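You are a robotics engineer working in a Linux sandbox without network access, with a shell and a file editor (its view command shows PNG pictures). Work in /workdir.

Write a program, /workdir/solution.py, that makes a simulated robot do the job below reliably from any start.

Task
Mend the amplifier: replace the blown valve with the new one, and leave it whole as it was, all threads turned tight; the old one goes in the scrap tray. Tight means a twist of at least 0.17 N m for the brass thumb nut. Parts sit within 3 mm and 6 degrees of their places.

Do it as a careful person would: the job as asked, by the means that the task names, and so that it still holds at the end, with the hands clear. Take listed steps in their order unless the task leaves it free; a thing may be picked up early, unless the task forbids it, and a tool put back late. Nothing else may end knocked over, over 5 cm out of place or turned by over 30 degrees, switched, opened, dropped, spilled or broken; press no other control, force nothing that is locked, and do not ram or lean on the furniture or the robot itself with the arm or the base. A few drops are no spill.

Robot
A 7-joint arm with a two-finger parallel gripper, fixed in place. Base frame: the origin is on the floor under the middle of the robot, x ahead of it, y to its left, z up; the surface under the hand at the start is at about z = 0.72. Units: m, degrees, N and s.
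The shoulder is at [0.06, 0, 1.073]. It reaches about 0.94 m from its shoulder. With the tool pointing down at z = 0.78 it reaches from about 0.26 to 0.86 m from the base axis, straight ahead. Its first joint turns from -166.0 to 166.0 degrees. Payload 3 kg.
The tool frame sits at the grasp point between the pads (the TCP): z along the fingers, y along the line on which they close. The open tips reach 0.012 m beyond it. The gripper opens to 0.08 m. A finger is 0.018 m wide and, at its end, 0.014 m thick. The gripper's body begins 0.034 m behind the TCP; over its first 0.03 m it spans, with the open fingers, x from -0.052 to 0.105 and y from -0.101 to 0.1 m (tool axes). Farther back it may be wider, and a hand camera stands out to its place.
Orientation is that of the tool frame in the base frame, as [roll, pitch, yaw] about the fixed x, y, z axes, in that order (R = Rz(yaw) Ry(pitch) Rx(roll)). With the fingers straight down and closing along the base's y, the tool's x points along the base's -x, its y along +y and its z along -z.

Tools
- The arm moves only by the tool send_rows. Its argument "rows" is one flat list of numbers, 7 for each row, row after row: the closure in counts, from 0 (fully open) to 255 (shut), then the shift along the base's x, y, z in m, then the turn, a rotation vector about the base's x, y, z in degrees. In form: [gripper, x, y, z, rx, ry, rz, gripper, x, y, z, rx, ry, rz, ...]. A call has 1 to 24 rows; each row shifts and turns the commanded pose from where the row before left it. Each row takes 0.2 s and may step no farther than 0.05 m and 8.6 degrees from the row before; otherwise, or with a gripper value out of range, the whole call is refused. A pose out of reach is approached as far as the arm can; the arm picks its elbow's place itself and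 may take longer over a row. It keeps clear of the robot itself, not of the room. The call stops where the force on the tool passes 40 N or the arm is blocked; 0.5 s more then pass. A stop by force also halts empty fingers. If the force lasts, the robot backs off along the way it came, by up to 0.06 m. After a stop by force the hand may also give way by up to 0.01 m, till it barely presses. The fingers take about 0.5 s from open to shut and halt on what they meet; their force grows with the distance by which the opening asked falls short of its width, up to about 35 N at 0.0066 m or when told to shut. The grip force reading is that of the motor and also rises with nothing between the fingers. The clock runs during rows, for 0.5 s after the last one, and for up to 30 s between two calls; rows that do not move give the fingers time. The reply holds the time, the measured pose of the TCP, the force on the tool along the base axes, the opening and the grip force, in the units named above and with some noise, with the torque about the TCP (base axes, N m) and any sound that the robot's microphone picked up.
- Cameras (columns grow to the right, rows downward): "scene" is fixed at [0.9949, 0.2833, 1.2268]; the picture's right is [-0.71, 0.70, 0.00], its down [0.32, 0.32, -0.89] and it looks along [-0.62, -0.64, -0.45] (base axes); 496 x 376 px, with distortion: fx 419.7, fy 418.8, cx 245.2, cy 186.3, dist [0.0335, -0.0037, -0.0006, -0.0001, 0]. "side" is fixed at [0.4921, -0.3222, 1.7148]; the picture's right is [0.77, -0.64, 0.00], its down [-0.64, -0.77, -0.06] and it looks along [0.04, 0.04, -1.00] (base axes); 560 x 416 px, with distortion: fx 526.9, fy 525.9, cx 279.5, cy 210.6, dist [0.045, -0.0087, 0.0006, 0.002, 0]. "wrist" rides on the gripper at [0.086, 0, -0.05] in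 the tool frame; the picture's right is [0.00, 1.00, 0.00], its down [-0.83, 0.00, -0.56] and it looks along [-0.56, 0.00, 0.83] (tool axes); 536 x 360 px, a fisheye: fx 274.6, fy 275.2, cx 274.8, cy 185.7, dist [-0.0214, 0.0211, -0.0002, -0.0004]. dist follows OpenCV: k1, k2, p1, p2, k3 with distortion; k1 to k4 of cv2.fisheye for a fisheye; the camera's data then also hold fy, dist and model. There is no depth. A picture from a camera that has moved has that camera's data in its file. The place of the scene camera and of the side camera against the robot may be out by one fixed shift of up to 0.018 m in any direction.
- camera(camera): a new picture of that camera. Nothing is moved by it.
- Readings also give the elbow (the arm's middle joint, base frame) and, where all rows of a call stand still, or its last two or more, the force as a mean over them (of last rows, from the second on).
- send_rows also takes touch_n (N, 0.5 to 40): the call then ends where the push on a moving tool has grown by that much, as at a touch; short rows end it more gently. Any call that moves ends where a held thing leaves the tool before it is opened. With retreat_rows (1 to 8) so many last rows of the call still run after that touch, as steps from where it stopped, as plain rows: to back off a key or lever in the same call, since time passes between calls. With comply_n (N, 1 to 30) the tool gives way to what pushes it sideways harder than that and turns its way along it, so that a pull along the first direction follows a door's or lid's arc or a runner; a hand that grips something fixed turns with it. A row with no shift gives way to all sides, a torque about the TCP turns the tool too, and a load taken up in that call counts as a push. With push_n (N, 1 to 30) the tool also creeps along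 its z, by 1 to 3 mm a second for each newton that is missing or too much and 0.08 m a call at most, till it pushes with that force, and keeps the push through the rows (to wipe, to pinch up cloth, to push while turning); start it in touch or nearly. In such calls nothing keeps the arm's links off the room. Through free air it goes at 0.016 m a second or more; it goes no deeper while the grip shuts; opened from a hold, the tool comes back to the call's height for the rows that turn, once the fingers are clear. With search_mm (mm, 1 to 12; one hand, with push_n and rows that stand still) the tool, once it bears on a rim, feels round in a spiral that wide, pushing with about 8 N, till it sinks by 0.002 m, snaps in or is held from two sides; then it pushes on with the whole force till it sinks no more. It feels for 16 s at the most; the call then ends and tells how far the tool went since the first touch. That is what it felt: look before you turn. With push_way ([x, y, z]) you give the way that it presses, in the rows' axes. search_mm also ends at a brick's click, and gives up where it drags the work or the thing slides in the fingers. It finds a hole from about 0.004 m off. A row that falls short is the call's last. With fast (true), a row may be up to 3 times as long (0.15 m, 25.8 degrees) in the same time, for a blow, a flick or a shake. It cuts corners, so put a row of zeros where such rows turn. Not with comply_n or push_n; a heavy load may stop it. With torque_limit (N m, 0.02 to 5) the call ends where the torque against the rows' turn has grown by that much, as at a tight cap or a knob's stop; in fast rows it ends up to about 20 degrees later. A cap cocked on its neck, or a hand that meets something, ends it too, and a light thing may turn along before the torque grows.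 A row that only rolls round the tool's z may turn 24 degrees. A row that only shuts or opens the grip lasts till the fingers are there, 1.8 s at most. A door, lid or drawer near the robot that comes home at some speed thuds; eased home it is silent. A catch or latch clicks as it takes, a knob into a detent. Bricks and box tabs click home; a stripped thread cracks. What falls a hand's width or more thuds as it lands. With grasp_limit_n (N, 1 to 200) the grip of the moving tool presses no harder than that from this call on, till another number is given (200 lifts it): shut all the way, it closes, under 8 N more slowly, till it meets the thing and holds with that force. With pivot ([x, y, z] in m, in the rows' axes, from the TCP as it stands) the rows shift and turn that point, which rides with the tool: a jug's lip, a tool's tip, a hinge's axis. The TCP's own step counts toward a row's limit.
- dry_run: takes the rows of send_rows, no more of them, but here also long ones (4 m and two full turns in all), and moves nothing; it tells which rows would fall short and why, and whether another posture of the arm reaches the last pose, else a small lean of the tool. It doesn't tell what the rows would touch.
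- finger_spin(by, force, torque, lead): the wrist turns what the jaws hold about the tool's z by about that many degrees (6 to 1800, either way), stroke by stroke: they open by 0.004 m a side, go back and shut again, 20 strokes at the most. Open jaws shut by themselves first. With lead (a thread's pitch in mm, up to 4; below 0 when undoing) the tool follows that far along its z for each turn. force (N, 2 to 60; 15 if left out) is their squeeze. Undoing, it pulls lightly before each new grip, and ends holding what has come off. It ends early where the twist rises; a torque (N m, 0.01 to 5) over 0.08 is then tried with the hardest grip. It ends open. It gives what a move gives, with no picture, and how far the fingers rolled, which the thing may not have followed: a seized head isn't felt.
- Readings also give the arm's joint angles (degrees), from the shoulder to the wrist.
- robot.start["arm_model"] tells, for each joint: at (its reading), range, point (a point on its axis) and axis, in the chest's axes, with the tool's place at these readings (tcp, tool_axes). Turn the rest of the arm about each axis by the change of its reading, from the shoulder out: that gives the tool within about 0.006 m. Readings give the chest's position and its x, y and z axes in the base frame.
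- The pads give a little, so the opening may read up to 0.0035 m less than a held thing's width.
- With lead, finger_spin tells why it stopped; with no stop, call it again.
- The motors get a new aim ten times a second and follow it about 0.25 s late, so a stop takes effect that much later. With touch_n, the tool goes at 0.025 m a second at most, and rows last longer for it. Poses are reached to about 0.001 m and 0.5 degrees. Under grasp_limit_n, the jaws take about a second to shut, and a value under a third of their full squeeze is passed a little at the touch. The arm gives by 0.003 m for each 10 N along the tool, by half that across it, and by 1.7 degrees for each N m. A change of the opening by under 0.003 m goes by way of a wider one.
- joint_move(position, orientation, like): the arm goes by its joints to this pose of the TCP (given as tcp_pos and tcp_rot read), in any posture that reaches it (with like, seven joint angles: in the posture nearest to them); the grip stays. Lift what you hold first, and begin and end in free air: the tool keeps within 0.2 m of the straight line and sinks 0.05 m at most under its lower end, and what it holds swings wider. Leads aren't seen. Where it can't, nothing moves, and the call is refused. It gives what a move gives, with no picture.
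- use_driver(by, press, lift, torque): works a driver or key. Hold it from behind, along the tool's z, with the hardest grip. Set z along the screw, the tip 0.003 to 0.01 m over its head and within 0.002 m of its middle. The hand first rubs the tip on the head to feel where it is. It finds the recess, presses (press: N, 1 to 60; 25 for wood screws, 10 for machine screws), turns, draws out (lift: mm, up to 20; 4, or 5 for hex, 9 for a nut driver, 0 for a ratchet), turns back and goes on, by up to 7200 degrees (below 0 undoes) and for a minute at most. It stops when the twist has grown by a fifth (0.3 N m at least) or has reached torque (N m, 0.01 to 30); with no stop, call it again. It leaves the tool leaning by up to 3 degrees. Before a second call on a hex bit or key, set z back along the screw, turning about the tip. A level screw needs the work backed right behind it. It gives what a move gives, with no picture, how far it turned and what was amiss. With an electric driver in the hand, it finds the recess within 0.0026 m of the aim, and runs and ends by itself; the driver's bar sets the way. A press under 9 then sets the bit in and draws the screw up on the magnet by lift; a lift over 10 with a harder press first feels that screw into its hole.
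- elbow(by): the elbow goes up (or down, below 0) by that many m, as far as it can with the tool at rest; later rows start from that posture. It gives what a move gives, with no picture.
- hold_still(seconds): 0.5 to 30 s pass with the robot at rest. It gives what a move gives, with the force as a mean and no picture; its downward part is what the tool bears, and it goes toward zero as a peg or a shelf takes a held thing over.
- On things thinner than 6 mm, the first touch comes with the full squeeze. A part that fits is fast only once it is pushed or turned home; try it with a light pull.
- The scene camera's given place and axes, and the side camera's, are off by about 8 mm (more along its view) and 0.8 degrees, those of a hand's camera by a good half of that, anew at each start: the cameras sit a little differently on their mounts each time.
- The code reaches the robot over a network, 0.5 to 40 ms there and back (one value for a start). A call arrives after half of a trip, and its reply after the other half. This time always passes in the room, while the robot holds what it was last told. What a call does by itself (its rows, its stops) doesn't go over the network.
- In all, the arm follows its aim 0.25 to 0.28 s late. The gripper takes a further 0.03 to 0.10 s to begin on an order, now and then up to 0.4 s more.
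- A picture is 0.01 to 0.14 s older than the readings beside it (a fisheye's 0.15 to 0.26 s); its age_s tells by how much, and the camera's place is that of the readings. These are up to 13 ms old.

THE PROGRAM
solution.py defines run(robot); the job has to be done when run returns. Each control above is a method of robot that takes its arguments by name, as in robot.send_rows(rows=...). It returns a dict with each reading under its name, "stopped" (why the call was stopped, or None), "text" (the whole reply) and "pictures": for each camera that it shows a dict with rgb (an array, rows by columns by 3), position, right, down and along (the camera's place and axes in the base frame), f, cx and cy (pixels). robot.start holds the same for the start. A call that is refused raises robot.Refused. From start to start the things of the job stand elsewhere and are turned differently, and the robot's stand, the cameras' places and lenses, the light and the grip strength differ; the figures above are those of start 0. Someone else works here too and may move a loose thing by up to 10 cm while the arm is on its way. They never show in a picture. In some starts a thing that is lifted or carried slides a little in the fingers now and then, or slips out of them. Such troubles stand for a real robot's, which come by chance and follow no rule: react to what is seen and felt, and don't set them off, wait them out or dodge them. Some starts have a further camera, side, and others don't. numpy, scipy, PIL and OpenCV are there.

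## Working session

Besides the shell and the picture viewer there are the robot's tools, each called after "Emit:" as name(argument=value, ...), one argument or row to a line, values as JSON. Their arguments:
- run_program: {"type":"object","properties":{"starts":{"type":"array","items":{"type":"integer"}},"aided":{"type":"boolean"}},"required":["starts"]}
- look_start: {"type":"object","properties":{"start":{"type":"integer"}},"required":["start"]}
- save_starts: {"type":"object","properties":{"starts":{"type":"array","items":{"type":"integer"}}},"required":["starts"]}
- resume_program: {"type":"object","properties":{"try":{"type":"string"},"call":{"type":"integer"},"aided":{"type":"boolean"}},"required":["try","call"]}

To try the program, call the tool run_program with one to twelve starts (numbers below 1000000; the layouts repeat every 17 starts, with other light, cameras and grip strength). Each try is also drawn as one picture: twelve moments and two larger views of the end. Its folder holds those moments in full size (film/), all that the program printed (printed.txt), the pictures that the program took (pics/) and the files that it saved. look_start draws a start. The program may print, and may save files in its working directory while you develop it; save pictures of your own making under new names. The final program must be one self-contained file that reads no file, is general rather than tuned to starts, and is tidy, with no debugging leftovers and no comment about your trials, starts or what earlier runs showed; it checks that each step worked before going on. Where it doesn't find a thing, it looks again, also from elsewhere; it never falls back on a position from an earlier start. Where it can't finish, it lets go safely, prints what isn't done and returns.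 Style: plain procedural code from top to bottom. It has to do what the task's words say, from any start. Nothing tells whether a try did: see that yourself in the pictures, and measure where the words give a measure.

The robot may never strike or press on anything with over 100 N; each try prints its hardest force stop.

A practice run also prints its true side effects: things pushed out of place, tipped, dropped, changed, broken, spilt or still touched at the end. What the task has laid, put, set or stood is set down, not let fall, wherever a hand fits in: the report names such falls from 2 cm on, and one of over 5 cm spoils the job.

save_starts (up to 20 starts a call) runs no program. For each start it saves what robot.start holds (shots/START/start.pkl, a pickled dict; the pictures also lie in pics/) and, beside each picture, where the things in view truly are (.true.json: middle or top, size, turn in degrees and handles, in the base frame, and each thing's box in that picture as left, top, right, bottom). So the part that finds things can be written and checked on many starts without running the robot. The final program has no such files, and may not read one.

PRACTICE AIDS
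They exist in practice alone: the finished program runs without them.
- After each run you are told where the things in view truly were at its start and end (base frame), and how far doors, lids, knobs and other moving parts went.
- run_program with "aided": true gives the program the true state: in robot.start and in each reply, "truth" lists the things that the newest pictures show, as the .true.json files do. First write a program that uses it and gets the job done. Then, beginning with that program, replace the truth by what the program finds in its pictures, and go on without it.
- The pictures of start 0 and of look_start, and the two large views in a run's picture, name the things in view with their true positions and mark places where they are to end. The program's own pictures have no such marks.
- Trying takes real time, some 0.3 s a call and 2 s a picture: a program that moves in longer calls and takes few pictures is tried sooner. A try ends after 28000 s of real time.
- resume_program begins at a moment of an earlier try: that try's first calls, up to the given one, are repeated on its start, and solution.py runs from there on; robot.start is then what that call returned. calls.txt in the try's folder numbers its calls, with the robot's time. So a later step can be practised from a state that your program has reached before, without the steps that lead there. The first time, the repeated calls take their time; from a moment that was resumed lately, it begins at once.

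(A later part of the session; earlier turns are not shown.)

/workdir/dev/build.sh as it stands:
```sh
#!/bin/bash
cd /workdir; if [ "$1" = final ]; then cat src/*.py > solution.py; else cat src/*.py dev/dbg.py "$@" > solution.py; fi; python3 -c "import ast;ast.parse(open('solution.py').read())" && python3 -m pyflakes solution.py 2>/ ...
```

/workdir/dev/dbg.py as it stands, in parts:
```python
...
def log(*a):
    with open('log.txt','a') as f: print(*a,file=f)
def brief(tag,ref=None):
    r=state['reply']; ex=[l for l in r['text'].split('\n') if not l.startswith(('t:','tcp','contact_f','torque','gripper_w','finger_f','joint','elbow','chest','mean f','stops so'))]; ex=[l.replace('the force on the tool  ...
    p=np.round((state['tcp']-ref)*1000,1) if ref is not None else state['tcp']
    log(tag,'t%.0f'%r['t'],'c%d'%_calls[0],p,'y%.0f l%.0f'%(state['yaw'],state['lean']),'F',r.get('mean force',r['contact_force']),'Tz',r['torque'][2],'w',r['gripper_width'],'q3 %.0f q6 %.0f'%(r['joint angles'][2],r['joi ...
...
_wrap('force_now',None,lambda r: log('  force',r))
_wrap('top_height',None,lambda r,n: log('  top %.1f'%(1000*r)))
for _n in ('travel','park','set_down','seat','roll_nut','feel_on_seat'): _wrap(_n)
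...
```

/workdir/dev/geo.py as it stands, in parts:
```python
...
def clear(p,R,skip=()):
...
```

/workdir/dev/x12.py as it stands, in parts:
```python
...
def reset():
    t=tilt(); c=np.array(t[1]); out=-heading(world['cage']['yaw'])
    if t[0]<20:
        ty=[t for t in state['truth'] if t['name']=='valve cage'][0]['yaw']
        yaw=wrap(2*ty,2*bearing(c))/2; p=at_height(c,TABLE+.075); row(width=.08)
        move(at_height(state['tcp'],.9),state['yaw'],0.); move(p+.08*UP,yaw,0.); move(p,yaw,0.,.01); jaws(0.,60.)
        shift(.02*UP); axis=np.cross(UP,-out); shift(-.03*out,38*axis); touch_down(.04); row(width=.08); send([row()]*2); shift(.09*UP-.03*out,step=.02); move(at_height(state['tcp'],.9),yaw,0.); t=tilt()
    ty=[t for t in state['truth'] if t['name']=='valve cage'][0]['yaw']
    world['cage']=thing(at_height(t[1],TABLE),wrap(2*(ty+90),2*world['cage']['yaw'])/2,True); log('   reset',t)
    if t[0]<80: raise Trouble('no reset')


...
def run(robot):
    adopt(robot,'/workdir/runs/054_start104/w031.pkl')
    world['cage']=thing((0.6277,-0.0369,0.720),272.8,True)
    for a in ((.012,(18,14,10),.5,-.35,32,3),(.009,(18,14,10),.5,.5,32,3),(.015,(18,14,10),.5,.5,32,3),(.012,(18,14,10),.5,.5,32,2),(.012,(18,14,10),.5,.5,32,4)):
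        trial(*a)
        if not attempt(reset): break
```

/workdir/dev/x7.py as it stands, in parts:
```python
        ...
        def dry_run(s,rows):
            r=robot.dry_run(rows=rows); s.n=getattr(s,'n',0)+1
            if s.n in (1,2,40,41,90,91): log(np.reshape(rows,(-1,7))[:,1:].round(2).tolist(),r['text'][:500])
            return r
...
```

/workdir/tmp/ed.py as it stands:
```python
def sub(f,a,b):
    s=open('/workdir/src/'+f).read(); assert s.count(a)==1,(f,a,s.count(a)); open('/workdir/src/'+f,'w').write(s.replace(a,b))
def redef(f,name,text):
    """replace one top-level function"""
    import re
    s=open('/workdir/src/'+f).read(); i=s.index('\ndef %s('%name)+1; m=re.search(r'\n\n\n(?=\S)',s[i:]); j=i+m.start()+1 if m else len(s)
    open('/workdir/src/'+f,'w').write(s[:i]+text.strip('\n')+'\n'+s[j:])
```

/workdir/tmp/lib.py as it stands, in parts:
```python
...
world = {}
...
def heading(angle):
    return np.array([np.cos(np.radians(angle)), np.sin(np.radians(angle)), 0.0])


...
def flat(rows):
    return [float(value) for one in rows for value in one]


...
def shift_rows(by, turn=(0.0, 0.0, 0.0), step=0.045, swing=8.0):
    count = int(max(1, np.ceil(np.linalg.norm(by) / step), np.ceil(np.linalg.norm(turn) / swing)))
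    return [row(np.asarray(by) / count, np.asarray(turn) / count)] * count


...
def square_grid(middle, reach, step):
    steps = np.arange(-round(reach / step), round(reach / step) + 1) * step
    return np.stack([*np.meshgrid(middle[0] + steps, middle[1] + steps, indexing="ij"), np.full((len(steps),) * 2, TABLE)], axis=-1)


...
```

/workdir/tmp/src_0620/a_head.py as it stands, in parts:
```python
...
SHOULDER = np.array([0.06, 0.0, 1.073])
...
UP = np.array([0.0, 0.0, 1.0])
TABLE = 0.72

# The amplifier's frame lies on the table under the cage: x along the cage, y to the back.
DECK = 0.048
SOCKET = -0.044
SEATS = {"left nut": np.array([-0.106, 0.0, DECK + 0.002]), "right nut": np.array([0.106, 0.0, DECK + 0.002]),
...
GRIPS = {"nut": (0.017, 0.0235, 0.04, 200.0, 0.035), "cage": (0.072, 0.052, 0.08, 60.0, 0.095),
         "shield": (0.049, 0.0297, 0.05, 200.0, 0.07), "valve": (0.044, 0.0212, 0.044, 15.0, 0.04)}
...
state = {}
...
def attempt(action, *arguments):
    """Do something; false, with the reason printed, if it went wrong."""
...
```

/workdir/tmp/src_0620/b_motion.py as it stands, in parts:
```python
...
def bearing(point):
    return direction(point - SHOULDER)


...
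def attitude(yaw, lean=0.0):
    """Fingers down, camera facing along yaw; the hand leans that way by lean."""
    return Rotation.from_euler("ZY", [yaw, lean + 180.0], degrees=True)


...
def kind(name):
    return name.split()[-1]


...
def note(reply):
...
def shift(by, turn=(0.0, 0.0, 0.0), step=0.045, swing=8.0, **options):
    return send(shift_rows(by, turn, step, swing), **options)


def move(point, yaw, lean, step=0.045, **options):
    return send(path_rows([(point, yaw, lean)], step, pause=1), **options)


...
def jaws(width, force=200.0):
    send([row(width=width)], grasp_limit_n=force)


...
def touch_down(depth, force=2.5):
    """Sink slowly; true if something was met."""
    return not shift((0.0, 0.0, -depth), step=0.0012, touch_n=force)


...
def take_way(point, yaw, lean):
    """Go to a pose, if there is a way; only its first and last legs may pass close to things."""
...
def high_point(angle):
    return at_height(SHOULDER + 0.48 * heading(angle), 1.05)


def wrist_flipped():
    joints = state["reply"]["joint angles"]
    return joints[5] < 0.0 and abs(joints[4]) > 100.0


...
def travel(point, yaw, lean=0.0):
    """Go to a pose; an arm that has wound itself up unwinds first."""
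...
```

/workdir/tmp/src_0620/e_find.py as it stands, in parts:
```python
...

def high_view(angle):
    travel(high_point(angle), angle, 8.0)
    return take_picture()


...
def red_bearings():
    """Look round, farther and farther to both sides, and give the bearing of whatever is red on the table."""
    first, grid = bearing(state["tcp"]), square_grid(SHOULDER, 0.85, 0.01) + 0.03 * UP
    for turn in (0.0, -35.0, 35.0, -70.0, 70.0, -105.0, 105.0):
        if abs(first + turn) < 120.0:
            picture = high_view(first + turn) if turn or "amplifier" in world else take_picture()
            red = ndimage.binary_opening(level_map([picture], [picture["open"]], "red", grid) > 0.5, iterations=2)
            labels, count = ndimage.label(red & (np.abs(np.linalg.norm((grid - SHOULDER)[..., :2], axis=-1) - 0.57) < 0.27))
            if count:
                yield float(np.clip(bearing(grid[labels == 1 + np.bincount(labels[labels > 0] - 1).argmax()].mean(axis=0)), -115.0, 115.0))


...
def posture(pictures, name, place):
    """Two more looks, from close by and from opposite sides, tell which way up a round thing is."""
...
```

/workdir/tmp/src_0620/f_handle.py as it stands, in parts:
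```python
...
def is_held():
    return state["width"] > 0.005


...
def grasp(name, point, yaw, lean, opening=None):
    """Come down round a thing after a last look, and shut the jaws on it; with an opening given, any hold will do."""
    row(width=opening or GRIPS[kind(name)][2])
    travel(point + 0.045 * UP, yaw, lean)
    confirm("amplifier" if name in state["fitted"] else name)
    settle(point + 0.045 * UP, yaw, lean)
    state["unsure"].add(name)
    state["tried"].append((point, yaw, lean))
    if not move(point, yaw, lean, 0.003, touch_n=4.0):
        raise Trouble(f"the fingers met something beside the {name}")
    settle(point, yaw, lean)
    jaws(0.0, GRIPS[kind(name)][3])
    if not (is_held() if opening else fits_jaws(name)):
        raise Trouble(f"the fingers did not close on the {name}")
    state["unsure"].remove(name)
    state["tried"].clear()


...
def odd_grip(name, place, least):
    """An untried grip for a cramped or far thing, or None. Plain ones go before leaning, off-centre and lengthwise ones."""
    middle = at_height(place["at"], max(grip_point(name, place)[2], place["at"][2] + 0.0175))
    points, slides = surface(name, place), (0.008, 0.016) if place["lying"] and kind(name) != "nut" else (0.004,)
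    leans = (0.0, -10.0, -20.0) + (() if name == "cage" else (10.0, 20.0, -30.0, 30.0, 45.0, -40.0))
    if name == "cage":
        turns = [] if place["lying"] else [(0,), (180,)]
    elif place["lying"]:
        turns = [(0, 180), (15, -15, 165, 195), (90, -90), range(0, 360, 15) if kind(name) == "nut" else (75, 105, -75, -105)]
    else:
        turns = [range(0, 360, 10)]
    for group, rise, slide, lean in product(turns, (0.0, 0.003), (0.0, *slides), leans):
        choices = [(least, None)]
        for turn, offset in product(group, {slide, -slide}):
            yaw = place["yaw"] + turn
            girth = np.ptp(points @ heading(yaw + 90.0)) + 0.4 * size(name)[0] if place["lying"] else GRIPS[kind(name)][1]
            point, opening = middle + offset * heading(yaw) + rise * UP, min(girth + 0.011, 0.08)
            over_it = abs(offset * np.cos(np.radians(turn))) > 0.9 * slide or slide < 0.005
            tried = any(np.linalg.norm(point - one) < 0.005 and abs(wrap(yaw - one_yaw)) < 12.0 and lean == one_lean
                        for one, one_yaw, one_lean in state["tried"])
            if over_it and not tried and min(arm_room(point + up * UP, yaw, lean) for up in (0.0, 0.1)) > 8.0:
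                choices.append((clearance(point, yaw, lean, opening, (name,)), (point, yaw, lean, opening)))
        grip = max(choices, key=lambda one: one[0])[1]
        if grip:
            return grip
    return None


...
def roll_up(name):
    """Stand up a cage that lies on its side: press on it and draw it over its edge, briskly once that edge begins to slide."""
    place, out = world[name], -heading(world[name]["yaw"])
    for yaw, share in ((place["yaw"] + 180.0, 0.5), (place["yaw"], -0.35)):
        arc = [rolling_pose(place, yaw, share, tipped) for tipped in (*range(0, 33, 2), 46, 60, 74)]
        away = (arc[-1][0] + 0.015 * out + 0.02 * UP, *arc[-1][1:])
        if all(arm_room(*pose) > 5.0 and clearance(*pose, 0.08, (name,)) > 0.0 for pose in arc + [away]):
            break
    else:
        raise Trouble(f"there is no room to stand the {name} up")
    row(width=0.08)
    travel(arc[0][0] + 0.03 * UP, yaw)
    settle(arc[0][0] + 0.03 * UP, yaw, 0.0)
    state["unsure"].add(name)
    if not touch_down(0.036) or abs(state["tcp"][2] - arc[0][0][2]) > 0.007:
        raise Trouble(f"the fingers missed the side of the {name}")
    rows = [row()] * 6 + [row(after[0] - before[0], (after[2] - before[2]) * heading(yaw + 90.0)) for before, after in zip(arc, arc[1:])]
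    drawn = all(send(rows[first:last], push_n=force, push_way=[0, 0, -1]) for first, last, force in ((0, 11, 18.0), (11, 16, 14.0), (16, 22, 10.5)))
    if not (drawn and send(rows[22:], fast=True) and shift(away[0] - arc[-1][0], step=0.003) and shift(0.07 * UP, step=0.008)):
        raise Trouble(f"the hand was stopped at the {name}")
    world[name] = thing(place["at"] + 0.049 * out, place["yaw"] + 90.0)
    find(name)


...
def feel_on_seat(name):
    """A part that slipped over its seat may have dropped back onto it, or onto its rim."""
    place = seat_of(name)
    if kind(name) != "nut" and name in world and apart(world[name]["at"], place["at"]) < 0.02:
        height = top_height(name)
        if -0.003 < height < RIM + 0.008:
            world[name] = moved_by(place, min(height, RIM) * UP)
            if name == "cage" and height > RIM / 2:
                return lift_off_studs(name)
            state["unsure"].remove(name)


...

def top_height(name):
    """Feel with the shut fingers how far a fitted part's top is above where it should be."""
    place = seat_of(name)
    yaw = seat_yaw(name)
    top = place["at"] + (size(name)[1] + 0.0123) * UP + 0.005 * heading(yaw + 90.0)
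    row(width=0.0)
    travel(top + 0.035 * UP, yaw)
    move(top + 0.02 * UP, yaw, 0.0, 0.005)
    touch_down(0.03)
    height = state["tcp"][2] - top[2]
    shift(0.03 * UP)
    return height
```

```bash
cd /workdir && python3 - <<'E'
import sys; sys.path.insert(0,'tmp')
from ed import *
redef('b_motion.py','unwind','''def straighten(angle):
    note(state["robot"].joint_move(position=high_point(angle).tolist(), orientation=attitude(angle).as_euler("xyz", degrees=True).tolist(),
                                   like=[angle, -10.0, 0.0, 125.0, 0.0, 60.0, -45.0]))


def unwind():
    """Take the hand high over the table, and there bring the arm back to its plain posture."""
    angle = float(np.clip(bearing(state["tcp"]), -FRONT, FRONT))
    if any(take_way(high_point(angle), angle, lean) for lean in sorted((-50.0, -35.0, -20.0, 0.0), reverse=not wrist_flipped())):
        attempt(straighten, angle)
''')
sub('a_head.py','''TABLE = 0.72
''','''TABLE = 0.72

# Within this bearing to either side, the arm has room to take any posture.
FRONT = 65.0
''')
sub('e_find.py','''def high_view(angle):
    travel(''','''def high_view(angle):
    angle = np.clip(angle, -115.0, 95.0)
    travel(''')
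sub('e_find.py','''    first, grid = bearing(state["tcp"]), square_grid(SHOULDER, 0.85, 0.01) + 0.03 * UP
''','''    first, grid = np.clip(bearing(state["tcp"]), -FRONT, FRONT), square_grid(SHOULDER, 0.85, 0.01) + 0.03 * UP
    if first != bearing(state["tcp"]) and "amplifier" not in world:
        shift(high_point(first) - state["tcp"])
''')
sub('f_handle.py','''    jaws(0.0, GRIPS[kind(name)][3])
    if not (is_held() if opening''','''    if name == "cage":
        jaws(0.0, 7.0)
    jaws(0.0, GRIPS[kind(name)][3])
    if not (is_held() if opening''')
sub('f_handle.py','''    for yaw, share in ((place["yaw"] + 180.0, 0.5), (place["yaw"], -0.35)):
''','''    for share in (0.5, -0.35, 0.3, -0.2):
        yaw = place["yaw"] + 180.0 * (share > 0.0)
''')
sub('f_handle.py','''def top_height(name):''','''def top_height(name, start=0.025):''')
sub('f_handle.py','''    travel(top + 0.035 * UP, yaw)
    move(top + 0.02 * UP, yaw, 0.0, 0.005)
    touch_down(0.03)
''','''    travel(top + (start + 0.01) * UP, yaw)
    touch_down(start + 0.02)
''')
sub('f_handle.py','height = top_height(name)\n','height = top_height(name, 0.08)\n')
s=open('src/f_handle.py').read()
s=s.replace('def top_height(name, start=0.025):','def top_height(name, most=0.02):').replace('(start + 0.01) * UP','(most + 0.015) * UP').replace('touch_down(start + 0.02)','touch_down(most + 0.025)')
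open('src/f_handle.py','w').write(s)
s=open('dev/dbg.py').read()
s=s.replace("lambda r,n: log('  top","lambda r,n,*a: log('  top")
open('dev/dbg.py','w').write(s)
s=open('dev/x12.py').read()
s=s.replace("((.012,(18,14,10),.5,-.35,32,3),(.009,(18,14,10),.5,.5,32,3),(.015,(18,14,10),.5,.5,32,3),(.012,(18,14,10),.5,.5,32,2),(.012,(18,14,10),.5,.5,32,4))","((.012,(18,14,10),.5,-.2,32,3),(.012,(18,14,10),.5,.3,32,3),(.012,(18,14,10),.5,-.2,32,3),(.012,(18,14,10),.5,.3,32,3))")
s=s.replace("jaws(0.,60.)","jaws(0.,7.); log('soft',state['reply']['t'],state['width'],state['reply']['finger_force']); jaws(0.,60.); log('firm',state['reply']['t'],state['width'],state['reply']['finger_force'])")
open('dev/x12.py','w').write(s)
E
grep -n "def top_height" -A14 src/f_handle.py; dev/build.sh dev/x5.py dev/x12.py
```

```text
355:def top_height(name, most=0.02):
356-    """Feel with the shut fingers how far a fitted part's top is above where it should be."""
357-    place = seat_of(name)
358-    yaw = seat_yaw(name)
359-    top = place["at"] + (size(name)[1] + 0.0123) * UP + 0.005 * heading(yaw + 90.0)
360-    row(width=0.0)
361-    travel(top + (most + 0.015) * UP, yaw)
362-    touch_down(most + 0.025)
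363-    height = state["tcp"][2] - top[2]
364-    shift(0.03 * UP)
365-    return height
```

Emit:
resume_program(
  try="054_start104",
  call=306,
  aided=true,
)

```text
start 104: the program ran to its end; ended at 676 s after 130 calls; force stops 1, the hardest at 40 N; side effects: none; picture: runs/068_start104/film.png
truly, at the start (base frame, m): practice amplifier middle [0.643, 0.285, 0.775], turned -87.0 degrees; valve cage middle [0.614, 0.284, 0.812], turned -87.0 degrees; tall output valve middle [0.614, 0.28, 0.807], turned -87.0 degrees; tall output valve middle [0.616, 0.24, 0.807], turned -87.0 degrees; new valve middle [0.512, 0.535, 0.748], turned -131.0 degrees; valve shield middle [0.611, 0.328, 0.799], turned -87.0 degrees; brass thumb nut middle [0.607, 0.389, 0.777], turned -87.0 degrees; brass thumb nut middle [0.62, 0.178, 0.777], turned -87.0 degrees; blown valve middle [0.611, 0.328, 0.797], turned -87.0 degrees; scrap tray top [0.856, 0.124, 0.724], turned -31.0 degrees
truly, at the end (base frame, m): practice amplifier middle [0.643, 0.285, 0.775], turned -86.0 degrees; valve cage middle [0.625, -0.052, 0.746], turned -178.0 degrees; tall output valve middle [0.614, 0.279, 0.807], turned -86.0 degrees; tall output valve middle [0.616, 0.24, 0.807], turned -86.0 degrees; new valve middle [0.61, 0.327, 0.797], turned 171.0 degrees; valve shield middle [0.611, 0.327, 0.799], turned -86.0 degrees; brass thumb nut middle [0.484, 0.274, 0.727], turned 21.0 degrees; brass thumb nut middle [0.505, 0.134, 0.727], turned 10.0 degrees; blown valve middle [0.838, 0.121, 0.752], turned 9.0 degrees; scrap tray top [0.856, 0.124, 0.724], turned -31.0 degrees; scrap tray middle [0.856, 0.124, 0.734], turned -31.0 degrees
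```

```bash
cd /workdir && grep -E "trial|\| 10|reset|Error|send|soft|firm" runs/065*/log.txt | cut -c1-320
cat > dev/x15.py <<'E'
# practice only: the survey alone
def run(robot):
    state.clear(); world.clear()
    state.update(robot=robot, closure=0.0, mount=np.zeros(6), unsure=set(), fallen=set(), doubted={}, tried=[], catches=2,
                 rolled=Counter(), knocks=Counter(), fitted={"left nut", "right nut", "cage", "shield", "blown valve"})
    note(robot.start); brief('start')
    attempt(survey,'parts'); brief('end'); attempt(unwind); brief('unwound')
    for t in (40,-40): attempt(overview,bearing(world['amplifier']['at'])+t); brief('overview')
    attempt(withdraw,'hand'); brief('withdrawn')
E
dev/build.sh dev/x15.py
```

```text
grep: runs/065*/log.txt: No such file or directory
```

```bash
cd /workdir && grep -E "trial|\| 10|reset|Error|send|soft|firm" runs/068*/log.txt | cut -c1-320; grep -i "force\|stop" runs/068*/calls.txt | head
```

```text
trial 0.012 (18, 14, 10) 0.5 -0.2 32 3 74
 | 10:8 F-3,19 a11 p-0 | 20:19 F0,14 a11 p0 | 32:32 F3,8 a11 p-1 | 74:68 F0,1 a2 p-16 end 0
soft 516.7 0.0519 8.9
firm 518.0 0.0518 43.7
   reset (90, [0.626, -0.036, 0.746])
trial 0.012 (18, 14, 10) 0.5 0.3 32 3 74
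 | 10:7 F-3,18 a12 p1 | 20:18 F0,15 a11 p1 | 32:31 F1,9 a11 p1 | 74:90 F0,0 a21 p-22 end 0
soft 565.9 0.0519 8.8
firm 567.2 0.0519 43.6
   reset (90, [0.626, -0.038, 0.746])
trial 0.012 (18, 14, 10) 0.5 -0.2 32 3 74
 | 10:6 F-3,17 a12 p0 | 20:19 F-1,15 a12 p0 | 32:31 F1,8 a11 p0 | 74:69 F0,-0 a3 p-16 end 0
soft 615.6 0.052 9.2
firm 616.9 0.0519 43.7
   reset (90, [0.626, -0.039, 0.746])
trial 0.012 (18, 14, 10) 0.5 0.3 32 3 74
 | 10:0 F0,0 a12 p-0 | 20:6 F-3,16 a12 p3 | 32:18 F-1,11 a11 p3 | 74:90 F0,1 a23 p-30 end 0
soft 664.6 0.0519 9.5
firm 665.9 0.0516 43.2
   reset (90, [0.625, -0.052, 0.746])
```

Emit:
run_program(
  starts=[116,1875,1935,1799],
  aided=true,
)

```text
start 116: the program crashed; ended at 37 s after 1430 calls; force stops 0; side effects: none; picture: runs/069_start116/film.png
truly, at the start (base frame, m): practice amplifier middle [0.299, 0.626, 0.775], turned 2.0 degrees; valve cage middle [0.3, 0.596, 0.812], turned 2.0 degrees; tall output valve middle [0.304, 0.596, 0.807], turned 2.0 degrees; tall output valve middle [0.344, 0.597, 0.807], turned 2.0 degrees; new valve middle [0.056, 0.732, 0.748], turned -70.0 degrees; valve shield middle [0.256, 0.595, 0.799], turned 2.0 degrees; brass thumb nut middle [0.194, 0.593, 0.777], turned 2.0 degrees; brass thumb nut middle [0.406, 0.599, 0.777], turned 2.0 degrees; blown valve middle [0.256, 0.595, 0.797], turned 2.0 degrees; scrap tray top [0.535, 0.616, 0.724], turned 7.0 degrees
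truly, at the end (base frame, m): practice amplifier middle [0.299, 0.626, 0.775], turned 2.0 degrees; valve cage middle [0.3, 0.596, 0.812], turned 2.0 degrees; tall output valve middle [0.304, 0.596, 0.807], turned 2.0 degrees; tall output valve middle [0.344, 0.597, 0.807], turned 2.0 degrees; new valve middle [0.056, 0.732, 0.748], turned -70.0 degrees; valve shield middle [0.256, 0.595, 0.799], turned 2.0 degrees; brass thumb nut middle [0.194, 0.593, 0.777], turned 2.0 degrees; brass thumb nut middle [0.406, 0.599, 0.777], turned 2.0 degrees; blown valve middle [0.256, 0.595, 0.797], turned 2.0 degrees; scrap tray top [0.535, 0.616, 0.724], turned 7.0 degrees; spare valve holder middle [0.101, 0.598, 0.733], turned -2.0 degrees
Trouble: there is no clear way for the hand.
Traceback (most recent call last):
  File "solution.py", line 1721, in run
    for t in (40,-40): attempt(overview,bearing(world['amplifier']['at'])+t); brief('overview')
                                                ~~~~~^^^^^^^^^^^^^
KeyError: 'amplifier'

start 1875: the program ran to its end; ended at 61 s after 59 calls; force stops 0; side effects: none; picture: runs/069_start1875/film.png
truly, at the start (base frame, m): practice amplifier middle [0.134, -0.497, 0.775], turned -115.0 degrees; valve cage middle [0.107, -0.484, 0.812], turned -115.0 degrees; tall output valve middle [0.105, -0.488, 0.807], turned -115.0 degrees; tall output valve middle [0.089, -0.524, 0.807], turned -115.0 degrees; new valve middle [0.339, -0.613, 0.748], turned -21.0 degrees; valve shield middle [0.126, -0.444, 0.799], turned -115.0 degrees; brass thumb nut middle [0.152, -0.388, 0.777], turned -115.0 degrees; brass thumb nut middle [0.062, -0.58, 0.777], turned -115.0 degrees; blown valve middle [0.126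, -0.444, 0.797], turned -115.0 degrees; scrap tray top [0.293, -0.715, 0.724], turned -59.0 degrees
truly, at the end (base frame, m): practice amplifier middle [0.134, -0.497, 0.775], turned -115.0 degrees; valve cage middle [0.107, -0.484, 0.812], turned -115.0 degrees; tall output valve middle [0.105, -0.488, 0.807], turned -115.0 degrees; tall output valve middle [0.089, -0.524, 0.807], turned -115.0 degrees; new valve middle [0.339, -0.613, 0.748], turned -21.0 degrees; valve shield middle [0.126, -0.444, 0.799], turned -115.0 degrees; brass thumb nut middle [0.152, -0.388, 0.777], turned -115.0 degrees; brass thumb nut middle [0.062, -0.58, 0.777], turned -115.0 degrees; blown valve middle [0.126, -0.444, 0.797], turned -115.0 degrees; scrap tray top [0.293, -0.715, 0.724], turned -59.0 degrees

start 1935: the program ran to its end; ended at 57 s after 55 calls; force stops 0; side effects: none; picture: runs/069_start1935/film.png
truly, at the start (base frame, m): practice amplifier middle [0.299, 0.626, 0.775], turned 2.0 degrees; valve cage middle [0.3, 0.596, 0.812], turned 2.0 degrees; tall output valve middle [0.304, 0.596, 0.807], turned 2.0 degrees; tall output valve middle [0.344, 0.597, 0.807], turned 2.0 degrees; new valve middle [0.055, 0.732, 0.748], turned -70.0 degrees; valve shield middle [0.256, 0.595, 0.799], turned 2.0 degrees; brass thumb nut middle [0.194, 0.593, 0.777], turned 2.0 degrees; brass thumb nut middle [0.406, 0.599, 0.777], turned 2.0 degrees; blown valve middle [0.256, 0.595, 0.797], turned 2.0 degrees; scrap tray top [0.534, 0.616, 0.724], turned 7.0 degrees
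truly, at the end (base frame, m): practice amplifier middle [0.299, 0.626, 0.775], turned 2.0 degrees; valve cage middle [0.3, 0.596, 0.812], turned 2.0 degrees; tall output valve middle [0.304, 0.596, 0.807], turned 2.0 degrees; tall output valve middle [0.344, 0.597, 0.807], turned 2.0 degrees; new valve middle [0.055, 0.732, 0.748], turned -70.0 degrees; valve shield middle [0.256, 0.595, 0.799], turned 2.0 degrees; brass thumb nut middle [0.194, 0.593, 0.777], turned 2.0 degrees; brass thumb nut middle [0.406, 0.599, 0.777], turned 2.0 degrees; blown valve middle [0.256, 0.595, 0.797], turned 2.0 degrees; scrap tray top [0.534, 0.616, 0.724], turned 7.0 degrees

start 1799: the program ran to its end; ended at 58 s after 55 calls; force stops 0; side effects: none; picture: runs/069_start1799/film.png
truly, at the start (base frame, m): practice amplifier middle [0.299, 0.626, 0.775], turned 2.0 degrees; valve cage middle [0.3, 0.596, 0.812], turned 2.0 degrees; tall output valve middle [0.304, 0.596, 0.807], turned 2.0 degrees; tall output valve middle [0.344, 0.597, 0.807], turned 2.0 degrees; new valve middle [0.055, 0.732, 0.748], turned -70.0 degrees; valve shield middle [0.256, 0.595, 0.799], turned 2.0 degrees; brass thumb nut middle [0.194, 0.593, 0.777], turned 2.0 degrees; brass thumb nut middle [0.406, 0.599, 0.777], turned 2.0 degrees; blown valve middle [0.256, 0.595, 0.797], turned 2.0 degrees; scrap tray top [0.534, 0.616, 0.724], turned 7.0 degrees; spare valve holder middle [0.101, 0.598, 0.733], turned -2.0 degrees
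truly, at the end (base frame, m): practice amplifier middle [0.299, 0.626, 0.775], turned 2.0 degrees; valve cage middle [0.3, 0.596, 0.812], turned 2.0 degrees; tall output valve middle [0.304, 0.596, 0.807], turned 2.0 degrees; tall output valve middle [0.344, 0.597, 0.807], turned 2.0 degrees; new valve middle [0.055, 0.732, 0.748], turned -70.0 degrees; valve shield middle [0.256, 0.595, 0.799], turned 2.0 degrees; brass thumb nut middle [0.194, 0.593, 0.777], turned 2.0 degrees; brass thumb nut middle [0.406, 0.599, 0.777], turned 2.0 degrees; blown valve middle [0.256, 0.595, 0.797], turned 2.0 degrees; scrap tray top [0.534, 0.616, 0.724], turned 7.0 degrees
```

```bash
cd /workdir; cut -c1-250 runs/069_start116/log.txt | head -12; grep -v dry_run runs/069_start116/calls.txt | head -12; grep -h "start\|unwound\|overview\|withdrawn" runs/069_start1*[59]/log.txt | cut -c1-130
```

```text
start t0 c0 [-0.1273  0.3537  1.0563] y0 l-0 F [0.9, -0.3, 0.2] Tz -0.01 w 0.0804 q3 56 q6 71 
== survey parts t0 c0 real -0
   send t2 c1 [-0.0499  0.368   1.055 ] y0 l0 F [-0.4, 0.3, 0.1] Tz -0.03 w 0.0804 q3 62 q6 97 ["out of reach, approached as far as the arm can: row 2 (row 2: the arm would meet the robot's body"]
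!! survey:parts/find_amplifier/travel: there is no clear way for the hand t2 c2 [-0.0499  0.368   1.055 ] y0 l0 F [-0.4, 0.3, 0.1] Tz -0.03 w 0.0804 q3 62 q6 97 ["out of reach, approached as far as the arm can: row 2 (row 2: the arm would meet the ro
end t2 c2 [-0.0499  0.368   1.055 ] y0 l0 F [-0.4, 0.3, 0.1] Tz -0.03 w 0.0804 q3 62 q6 97 ["out of reach, approached as far as the arm can: row 2 (row 2: the arm would meet the robot's body"]
unwound t2 c2 [-0.0499  0.368   1.055 ] y0 l0 F [-0.4, 0.3, 0.1] Tz -0.03 w 0.0804 q3 62 q6 97 ["out of reach, approached as far as the arm can: row 2 (row 2: the arm would meet the robot's body"]
1 1.9 s send_rows
2 1.9 s camera
start t0 c0 [-0.0618  0.4077  1.0588] y0 l0 F [0.2, 0.3, 0.1] Tz 0.01 w 0.08 q3 30 q6 60 
unwound t43 c23 [0.3699 0.3666 1.0502] y50 l-0 F [-0.9, 0.4, -0.2] Tz 0.01 w 0.08 q3 34 q6 57 
overview t49 c29 [0.0177 0.4784 1.0509] y95 l8 F [0.02, 0.02, 0.04] Tz 0.01 w 0.08 q3 55 q6 68 
overview t56 c35 [0.5397 0.033  1.0475] y4 l8 F [0.2, -0.44, 0.11] Tz -0.03 w 0.08 q3 9 q6 66 
withdrawn t58 c36 [0.5394 0.0333 1.051 ] y4 l-0 F [-0.05, 0.24, -0.02] Tz 0.0 w 0.08 q3 9 q6 57 
start t0 c0 [-0.1593 -0.4403  1.1013] y0 l-0 F [0.5, 0.3, 0.2] Tz -0.02 w 0.0801 q3 -3 q6 65 
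unwound t46 c26 [ 0.2627 -0.4356  1.0505] y-65 l0 F [-0.6, -0.3, -0.5] Tz -0.01 w 0.0801 q3 34 q6 57 
overview t52 c32 [ 0.5092 -0.1688  1.0483] y-21 l8 F [0.36, 0.72, 0.19] Tz -0.02 w 0.0801 q3 56 q6 67 
overview t59 c38 [-0.1438 -0.4359  1.0505] y-115 l8 F [-0.03, 0.2, -0.2] Tz 0.02 w 0.0801 q3 4 q6 67 
withdrawn t61 c39 [-0.1442 -0.4357  1.051 ] y-115 l-0 F [-0.26, 0.05, 0.01] Tz 0.02 w 0.0801 q3 8 q6 56 
start t0 c0 [-0.1268  0.4326  1.0831] y0 l0 F [-0.5, -0.6, 0.6] Tz 0.0 w 0.0797 q3 14 q6 62 
unwound t43 c23 [0.3687 0.3674 1.0498] y50 l-0 F [0.3, -0.1, 0.4] Tz 0.01 w 0.0797 q3 34 q6 57 
overview t49 c29 [0.0185 0.4779 1.0503] y95 l8 F [0.27, -0.01, -0.03] Tz 0.01 w 0.0797 q3 55 q6 67 
overview t56 c35 [0.5385 0.0351 1.0503] y4 l8 F [0.17, -0.84, 0.05] Tz -0.03 w 0.0797 q3 10 q6 67 
withdrawn t58 c36 [0.539  0.0345 1.0503] y4 l0 F [-0.14, -0.25, 0.32] Tz 0.01 w 0.0797 q3 10 q6 57 
```

```bash
cd /workdir && cat > dev/x16.py <<'E'
def run(robot):
    state.clear(); world.clear()
    state.update(robot=robot, closure=0.0, mount=np.zeros(6), catches=2)
    note(robot.start); brief('start')
    def probe():
        b=bearing(state['tcp']); log(state['reply']['joint angles'],state['reply']['elbow'])
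        for tag,v in (('out',.12*heading(b)),('cw',.1*heading(b-90)),('outcw',.12*heading(b-45)),('up',.1*UP),('down',-.1*UP)):
            r=robot.dry_run(rows=flat(shift_rows(v))); log('  ',tag,r['text'][:260].replace('\n',' / '))
    probe()
    shift(high_point(65.)-state['tcp']); brief('stuck'); probe()
    for a in (65.,30.,0.):
        if attempt(straighten,a): brief('joint %d'%a); log(state['reply']['joint angles']); break
        log('refused',a)
E
dev/build.sh dev/x16.py
```

```text
(no output)
```

Emit:
run_program(
  starts=[116],
  aided=true,
)

```text
start 116: the program ran to its end; ended at 2 s after 14 calls; force stops 0; side effects: none; picture: runs/070_start116/film.png
truly, at the start (base frame, m): practice amplifier middle [0.299, 0.626, 0.775], turned 2.0 degrees; valve cage middle [0.3, 0.596, 0.812], turned 2.0 degrees; tall output valve middle [0.304, 0.596, 0.807], turned 2.0 degrees; tall output valve middle [0.344, 0.597, 0.807], turned 2.0 degrees; new valve middle [0.056, 0.732, 0.748], turned -70.0 degrees; valve shield middle [0.256, 0.595, 0.799], turned 2.0 degrees; brass thumb nut middle [0.194, 0.593, 0.777], turned 2.0 degrees; brass thumb nut middle [0.406, 0.599, 0.777], turned 2.0 degrees; blown valve middle [0.256, 0.595, 0.797], turned 2.0 degrees; scrap tray top [0.535, 0.616, 0.724], turned 7.0 degrees
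truly, at the end (base frame, m): practice amplifier middle [0.299, 0.626, 0.775], turned 2.0 degrees; valve cage middle [0.3, 0.596, 0.812], turned 2.0 degrees; tall output valve middle [0.304, 0.596, 0.807], turned 2.0 degrees; tall output valve middle [0.344, 0.597, 0.807], turned 2.0 degrees; new valve middle [0.056, 0.732, 0.748], turned -70.0 degrees; valve shield middle [0.256, 0.595, 0.799], turned 2.0 degrees; brass thumb nut middle [0.194, 0.593, 0.777], turned 2.0 degrees; brass thumb nut middle [0.406, 0.599, 0.777], turned 2.0 degrees; blown valve middle [0.256, 0.595, 0.797], turned 2.0 degrees; scrap tray top [0.535, 0.616, 0.724], turned 7.0 degrees; spare valve holder middle [0.101, 0.598, 0.733], turned -2.0 degrees
Trouble: it found no way there; nothing moved.
Trouble: it found no way there; nothing moved.
Trouble: it found no way there; nothing moved.
```

```bash
cd /workdir && cut -c1-300 runs/070_start116/log.txt
```

```text
start t0 c0 [-0.1273  0.3537  1.0563] y0 l-0 F [0.9, -0.3, 0.2] Tz -0.01 w 0.0804 q3 56 q6 71 
[55.0, -46.2, 55.8, 143.8, 39.0, 71.3, 86.1] [-0.1096, -0.1223, 1.3239]
   out every row is in reach
   cw would fall short: row 3 (row 3: the arm would meet the robot's body; short by 0.03 m and 0.0 degrees; another posture of the arm reaches the last pose)
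   outcw every row is in reach
   up every row is in reach
   down every row is in reach
   send t2 c1 [-0.0499  0.3679  1.055 ] y0 l0 F [-0.6, -0.1, 0.2] Tz -0.03 w 0.0804 q3 62 q6 97 ["out of reach, approached as far as the arm can: row 2 (row 2: the arm would meet the robot's body"]
stuck t2 c1 [-0.0499  0.3679  1.055 ] y0 l0 F [-0.6, -0.1, 0.2] Tz -0.03 w 0.0804 q3 62 q6 97 ["out of reach, approached as far as the arm can: row 2 (row 2: the arm would meet the robot's body"]
[24.3, -78.8, 61.5, 143.0, 60.5, 97.4, 56.5] [-0.2432, -0.0596, 1.1726]
   out would fall short: row 1, 2, 3 (row 1: the arm would meet the robot's body; short by 0.041 m and 0.0 degrees; another posture of the arm reaches the last pose)
   cw would fall short: row 1, 2, 3 (row 1: the arm would meet the robot's body; short by 0.033 m and 0.0 degrees; another posture of the arm reaches the last pose)
   outcw would fall short: row 1, 2, 3 (row 1: the arm would meet the robot's body; short by 0.04 m and 0.0 degrees; another posture of the arm reaches the last pose)
   up would fall short: row 1, 2, 3 (row 1: the arm would meet the robot's body; short by 0.032 m and 0.0 degrees; another posture of the arm reaches the last pose)
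   down every row is in reach
refused 65.0
refused 30.0
refused 0.0
```

```bash
cd /workdir && python3 - <<'E'
s=open('dev/x16.py').read()
a=s.index("    probe()\n")
s=s[:a]+'''    def J(tag): brief(tag); log('     ',state['reply']['joint angles'],state['reply']['elbow'])
    p0=state['tcp'].copy(); q0=list(state['reply']['joint angles'])
    def back():
        attempt(lambda: note(robot.joint_move(position=p0.tolist(),orientation=[180,0,180],like=q0))); J('back')
    attempt(straighten,65.); J('direct joint'); back()
    note(robot.elbow(by=.2)); J('elbow'); log(state['reply']['text'][-200:]); probe(); back()
    shift(.15*heading(bearing(p0))); J('out'); probe(); shift(high_point(65.)-state['tcp']); J('swung'); back()
    shift(high_point(65.)-state['tcp']); J('stuck'); attempt(lambda: note(robot.elbow(by=.3))); J('elbow'); probe()
'''
open('dev/x16.py','w').write(s)
E
dev/build.sh dev/x16.py
```

```text
(no output)
```

Emit:
run_program(
  starts=[116],
  aided=true,
)

```text
start 116: the program ran to its end; ended at 12 s after 24 calls; force stops 0; side effects: none; picture: runs/071_start116/film.png
truly, at the start (base frame, m): practice amplifier middle [0.299, 0.626, 0.775], turned 2.0 degrees; valve cage middle [0.3, 0.596, 0.812], turned 2.0 degrees; tall output valve middle [0.304, 0.596, 0.807], turned 2.0 degrees; tall output valve middle [0.344, 0.597, 0.807], turned 2.0 degrees; new valve middle [0.056, 0.732, 0.748], turned -70.0 degrees; valve shield middle [0.256, 0.595, 0.799], turned 2.0 degrees; brass thumb nut middle [0.194, 0.593, 0.777], turned 2.0 degrees; brass thumb nut middle [0.406, 0.599, 0.777], turned 2.0 degrees; blown valve middle [0.256, 0.595, 0.797], turned 2.0 degrees; scrap tray top [0.535, 0.616, 0.724], turned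 7.0 degrees
truly, at the end (base frame, m): practice amplifier middle [0.299, 0.626, 0.775], turned 2.0 degrees; valve cage middle [0.3, 0.596, 0.812], turned 2.0 degrees; tall output valve middle [0.304, 0.596, 0.807], turned 2.0 degrees; tall output valve middle [0.344, 0.597, 0.807], turned 2.0 degrees; new valve middle [0.056, 0.732, 0.748], turned -70.0 degrees; valve shield middle [0.256, 0.595, 0.799], turned 2.0 degrees; brass thumb nut middle [0.194, 0.593, 0.777], turned 2.0 degrees; brass thumb nut middle [0.406, 0.599, 0.777], turned 2.0 degrees; blown valve middle [0.256, 0.595, 0.797], turned 2.0 degrees; scrap tray top [0.535, 0.616, 0.724], turned 7.0 degrees; spare valve holder middle [0.101, 0.598, 0.733], turned -2.0 degrees
Trouble: it found no way there; nothing moved.
```

```bash
cd /workdir && cut -c1-200 runs/071_start116/log.txt
```

```text
start t0 c0 [-0.1273  0.3537  1.0563] y0 l-0 F [0.9, -0.3, 0.2] Tz -0.01 w 0.0804 q3 56 q6 71 
direct joint t0 c0 [-0.1273  0.3537  1.0563] y0 l-0 F [0.9, -0.3, 0.2] Tz -0.01 w 0.0804 q3 56 q6 71 
      [55.0, -46.2, 55.8, 143.8, 39.0, 71.3, 86.1] [-0.1096, -0.1223, 1.3239]
back t1 c0 [-0.1275  0.3537  1.0564] y0 l-0 F [0.1, -0.6, 1.1] Tz -0.03 w 0.0804 q3 56 q6 71 
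      [55.0, -46.2, 55.8, 143.8, 39.0, 71.3, 86.1] [-0.1096, -0.1223, 1.3239]
elbow t2 c0 [-0.1274  0.3537  1.0563] y0 l-0 F [0.0, 0.1, 0.0] Tz -0.02 w 0.0804 q3 54 q6 70 ['out of reach, approached as far as the arm can: row 1']
      [57.6, -43.7, 54.1, 144.1, 36.6, 69.6, 88.1] [-0.0956, -0.1194, 1.3364]
, 88.1]
elbow: [-0.0956, -0.1194, 1.3364]
out of reach, approached as far as the arm can: row 1
chest position: [-0.0001, 0.0001, 1.073]
chest axes: [[1.0, 0.0, 0.0], [0.0, 1.0, 0.0], [0.0, 0.0, 1.0]]
[57.6, -43.7, 54.1, 144.1, 36.6, 69.6, 88.1] [-0.0956, -0.1194, 1.3364]
   out every row is in reach
   cw would fall short: row 3 (row 3: the arm would meet the robot's body; short by 0.032 m and 0.0 degrees; another posture of the arm reaches the last pose)
   outcw every row is in reach
   up every row is in reach
   down every row is in reach
back t2 c0 [-0.1274  0.3536  1.0562] y0 l-0 F [-0.6, -0.9, -0.1] Tz 0.03 w 0.0804 q3 55 q6 71 
      [55.9, -45.2, 55.2, 143.9, 38.1, 70.7, 86.8] [-0.1041, -0.1174, 1.3312]
out t4 c1 [-0.1947  0.4852  1.0561] y-0 l-0 F [-1.7, 0.1, 0.7] Tz 0.03 w 0.0804 q3 80 q6 84 
      [16.1, -57.1, 80.3, 114.9, 56.0, 84.5, 80.1] [-0.2088, 0.0068, 1.257]
[16.1, -57.1, 80.3, 114.9, 56.0, 84.5, 80.1] [-0.2088, 0.0068, 1.257]
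   out would fall short: row 3 (row 3: the arm would meet the robot's body; short by 0.02 m and 0.0 degrees; another posture of the arm reaches the last pose)
   cw every row is in reach
   outcw would fall short: row 3 (row 3: the arm would meet the robot's body; short by 0.036 m and 0.0 degrees; another posture of the arm reaches the last pose)
   up every row is in reach
   down every row is in reach
   send t7 c2 [-0.0289  0.4665  1.0539] y0 l-0 F [-0.3, -0.3, 0.0] Tz 0.02 w 0.0804 q3 65 q6 110 ["out of reach, approached as far as the arm can: row 5 (row 5: the arm would meet the robot's body"]
swung t7 c2 [-0.0289  0.4665  1.0539] y0 l-0 F [-0.3, -0.3, 0.0] Tz 0.02 w 0.0804 q3 65 q6 110 ["out of reach, approached as far as the arm can: row 5 (row 5: the arm would meet the robot's body"]
      [-0.6, -89.4, 64.9, 126.9, 73.9, 109.5, 49.7] [-0.2536, 0.0798, 1.1124]
back t9 c2 [-0.1271  0.3537  1.0565] y-0 l-0 F [0.2, 0.0, 0.0] Tz 0.01 w 0.0804 q3 56 q6 71 
      [55.3, -45.8, 55.6, 143.8, 38.6, 71.1, 86.6] [-0.1042, -0.1205, 1.3276]
   send t11 c3 [-0.051   0.3692  1.056 ] y0 l0 F [0.7, 0.7, -0.5] Tz 0.03 w 0.0804 q3 62 q6 97 ["out of reach, approached as far as the arm can: row 2 (row 2: the arm would meet the robot's body"]
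stuck t11 c3 [-0.051   0.3692  1.056 ] y0 l0 F [0.7, 0.7, -0.5] Tz 0.03 w 0.0804 q3 62 q6 97 ["out of reach, approached as far as the arm can: row 2 (row 2: the arm would meet the robot's body"]
      [24.6, -78.2, 61.5, 142.7, 60.1, 96.9, 56.9] [-0.246, -0.06, 1.1769]
elbow t12 c3 [-0.0515  0.3689  1.0561] y0 l-0 F [0.4, -0.5, 0.4] Tz 0.02 w 0.0804 q3 62 q6 97 ['out of reach, approached as far as the arm can: row 1']
      [24.7, -78.2, 61.5, 142.7, 60.0, 96.8, 57.0] [-0.2442, -0.0585, 1.1767]
[24.7, -78.2, 61.5, 142.7, 60.0, 96.8, 57.0] [-0.2442, -0.0585, 1.1767]
   out would fall short: row 1, 2, 3 (row 1: the arm would meet the robot's body; short by 0.04 m and 0.0 degrees; another posture of the arm reaches the last pose)
   cw would fall short: row 1, 2, 3 (row 1: the arm would meet the robot's body; short by 0.033 m and 0.0 degrees; another posture of the arm reaches the last pose)
   outcw would fall short: row 1, 2, 3 (row 1: the arm would meet the robot's body; short by 0.04 m and 0.0 degrees; another posture of the arm reaches the last pose)
   up would fall short: row 1, 2, 3 (row 1: the arm would meet the robot's body; short by 0.022 m and 0.0 degrees; another posture of the arm reaches the last pose)
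   down every row is in reach
```

```bash
cd /workdir && python3 - <<'E'
s=open('dev/x16.py').read()
a=s.index("    attempt(straighten,65.)")
s=s[:a]+'''    def steps(n,goal,angle):
        q=np.array(state['reply']['joint angles']); plain=np.array([angle,-10.,0.,125.,0.,60.,-45.]); y0=state['yaw']; p=state['tcp'].copy()
        for part in np.arange(1,n+1)/n:
            ok=attempt(lambda: note(robot.joint_move(position=(p+part*(goal-p)).tolist(),orientation=attitude(y0+part*(angle-y0)).as_euler('xyz',degrees=True).tolist(),like=(q+part*(plain-q)).tolist())))
            J('step %.2f %s'%(part,ok))
    def undo():
        q=np.array(state['reply']['joint angles']); y0=state['yaw']; p=state['tcp'].copy()
        for part in np.arange(1,5)/4:
            attempt(lambda: note(robot.joint_move(position=(p+part*(p0-p)).tolist(),orientation=attitude(y0*(1-part)).as_euler('xyz',degrees=True).tolist(),like=(q+part*(np.array(q0)-q)).tolist())))
        J('undone')
    steps(3,high_point(65.),65.); undo()
    steps(3,high_point(118.),118.); undo()
    shift(high_point(65.)-state['tcp']); J('stuck'); steps(4,high_point(65.),65.)
'''
open('dev/x16.py','w').write(s)
E
dev/build.sh dev/x16.py
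```

```text
(no output)
```

Emit:
run_program(
  starts=[116],
  aided=true,
)

```text
start 116: the program ran to its end; ended at 8 s after 19 calls; force stops 0; side effects: none; picture: runs/072_start116/film.png
truly, at the start (base frame, m): practice amplifier middle [0.299, 0.626, 0.775], turned 2.0 degrees; valve cage middle [0.3, 0.596, 0.812], turned 2.0 degrees; tall output valve middle [0.304, 0.596, 0.807], turned 2.0 degrees; tall output valve middle [0.344, 0.597, 0.807], turned 2.0 degrees; new valve middle [0.056, 0.732, 0.748], turned -70.0 degrees; valve shield middle [0.256, 0.595, 0.799], turned 2.0 degrees; brass thumb nut middle [0.194, 0.593, 0.777], turned 2.0 degrees; brass thumb nut middle [0.406, 0.599, 0.777], turned 2.0 degrees; blown valve middle [0.256, 0.595, 0.797], turned 2.0 degrees; scrap tray top [0.535, 0.616, 0.724], turned 7.0 degrees
truly, at the end (base frame, m): practice amplifier middle [0.299, 0.626, 0.775], turned 2.0 degrees; valve cage middle [0.3, 0.596, 0.812], turned 2.0 degrees; tall output valve middle [0.304, 0.596, 0.807], turned 2.0 degrees; tall output valve middle [0.344, 0.597, 0.807], turned 2.0 degrees; new valve middle [0.056, 0.732, 0.748], turned -70.0 degrees; valve shield middle [0.256, 0.595, 0.799], turned 2.0 degrees; brass thumb nut middle [0.194, 0.593, 0.777], turned 2.0 degrees; brass thumb nut middle [0.406, 0.599, 0.777], turned 2.0 degrees; blown valve middle [0.256, 0.595, 0.797], turned 2.0 degrees; scrap tray top [0.535, 0.616, 0.724], turned 7.0 degrees; spare valve holder middle [0.101, 0.598, 0.733], turned -2.0 degrees
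Trouble: it found no way there; nothing moved.
Trouble: it found no way there; nothing moved.
Trouble: it found no way there; nothing moved.
Trouble: it found no way there; nothing moved.
Trouble: it found no way there; nothing moved.
Trouble: it found no way there; nothing moved.
Trouble: it found no way there; nothing moved.
Trouble: it found no way there; nothing moved.
Trouble: it found no way there; nothing moved.
Trouble: it found no way there; nothing moved.
```

```bash
cd /workdir && d=$(ls -d runs/*_start116 | tail -1); echo $d; cut -c1-110 $d/log.txt
```

```text
runs/072_start116
start t0 c0 [-0.1273  0.3537  1.0563] y0 l-0 F [0.9, -0.3, 0.2] Tz -0.01 w 0.0804 q3 56 q6 71 
step 0.33 False t0 c0 [-0.1273  0.3537  1.0563] y0 l-0 F [0.9, -0.3, 0.2] Tz -0.01 w 0.0804 q3 56 q6 71 
      [55.0, -46.2, 55.8, 143.8, 39.0, 71.3, 86.1] [-0.1096, -0.1223, 1.3239]
step 0.67 False t0 c0 [-0.1273  0.3537  1.0563] y0 l-0 F [0.9, -0.3, 0.2] Tz -0.01 w 0.0804 q3 56 q6 71 
      [55.0, -46.2, 55.8, 143.8, 39.0, 71.3, 86.1] [-0.1096, -0.1223, 1.3239]
step 1.00 False t0 c0 [-0.1273  0.3537  1.0563] y0 l-0 F [0.9, -0.3, 0.2] Tz -0.01 w 0.0804 q3 56 q6 71 
      [55.0, -46.2, 55.8, 143.8, 39.0, 71.3, 86.1] [-0.1096, -0.1223, 1.3239]
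undone t3 c0 [-0.1275  0.3537  1.0563] y0 l-0 F [-0.9, 0.8, 0.5] Tz 0.03 w 0.0804 q3 56 q6 71 
      [55.0, -46.2, 55.8, 143.8, 39.0, 71.3, 86.1] [-0.1096, -0.1223, 1.3239]
step 0.33 False t3 c0 [-0.1275  0.3537  1.0563] y0 l-0 F [-0.9, 0.8, 0.5] Tz 0.03 w 0.0804 q3 56 q6 71 
      [55.0, -46.2, 55.8, 143.8, 39.0, 71.3, 86.1] [-0.1096, -0.1223, 1.3239]
step 0.67 False t3 c0 [-0.1275  0.3537  1.0563] y0 l-0 F [-0.9, 0.8, 0.5] Tz 0.03 w 0.0804 q3 56 q6 71 
      [55.0, -46.2, 55.8, 143.8, 39.0, 71.3, 86.1] [-0.1096, -0.1223, 1.3239]
step 1.00 False t3 c0 [-0.1275  0.3537  1.0563] y0 l-0 F [-0.9, 0.8, 0.5] Tz 0.03 w 0.0804 q3 56 q6 71 
      [55.0, -46.2, 55.8, 143.8, 39.0, 71.3, 86.1] [-0.1096, -0.1223, 1.3239]
undone t6 c0 [-0.1275  0.3537  1.0563] y0 l-0 F [-0.3, -0.3, 0.0] Tz 0.02 w 0.0804 q3 56 q6 71 
      [55.0, -46.2, 55.8, 143.8, 39.0, 71.3, 86.1] [-0.1096, -0.1223, 1.3239]
   send t8 c1 [-0.0491  0.3685  1.055 ] y0 l0 F [-0.1, -0.2, -0.3] Tz -0.02 w 0.0804 q3 62 q6 98 ["out of reac
stuck t8 c1 [-0.0491  0.3685  1.055 ] y0 l0 F [-0.1, -0.2, -0.3] Tz -0.02 w 0.0804 q3 62 q6 98 ["out of reach,
      [23.5, -80.1, 61.5, 142.9, 61.1, 98.5, 55.9] [-0.2481, -0.0551, 1.1651]
step 0.25 False t8 c1 [-0.0491  0.3685  1.055 ] y0 l0 F [-0.1, -0.2, -0.3] Tz -0.02 w 0.0804 q3 62 q6 98 ["out
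      [23.5, -80.1, 61.5, 142.9, 61.1, 98.5, 55.9] [-0.2481, -0.0551, 1.1651]
step 0.50 False t8 c1 [-0.0491  0.3685  1.055 ] y0 l0 F [-0.1, -0.2, -0.3] Tz -0.02 w 0.0804 q3 62 q6 98 ["out
      [23.5, -80.1, 61.5, 142.9, 61.1, 98.5, 55.9] [-0.2481, -0.0551, 1.1651]
step 0.75 False t8 c1 [-0.0491  0.3685  1.055 ] y0 l0 F [-0.1, -0.2, -0.3] Tz -0.02 w 0.0804 q3 62 q6 98 ["out
      [23.5, -80.1, 61.5, 142.9, 61.1, 98.5, 55.9] [-0.2481, -0.0551, 1.1651]
step 1.00 False t8 c1 [-0.0491  0.3685  1.055 ] y0 l0 F [-0.1, -0.2, -0.3] Tz -0.02 w 0.0804 q3 62 q6 98 ["out
      [23.5, -80.1, 61.5, 142.9, 61.1, 98.5, 55.9] [-0.2481, -0.0551, 1.1651]
```

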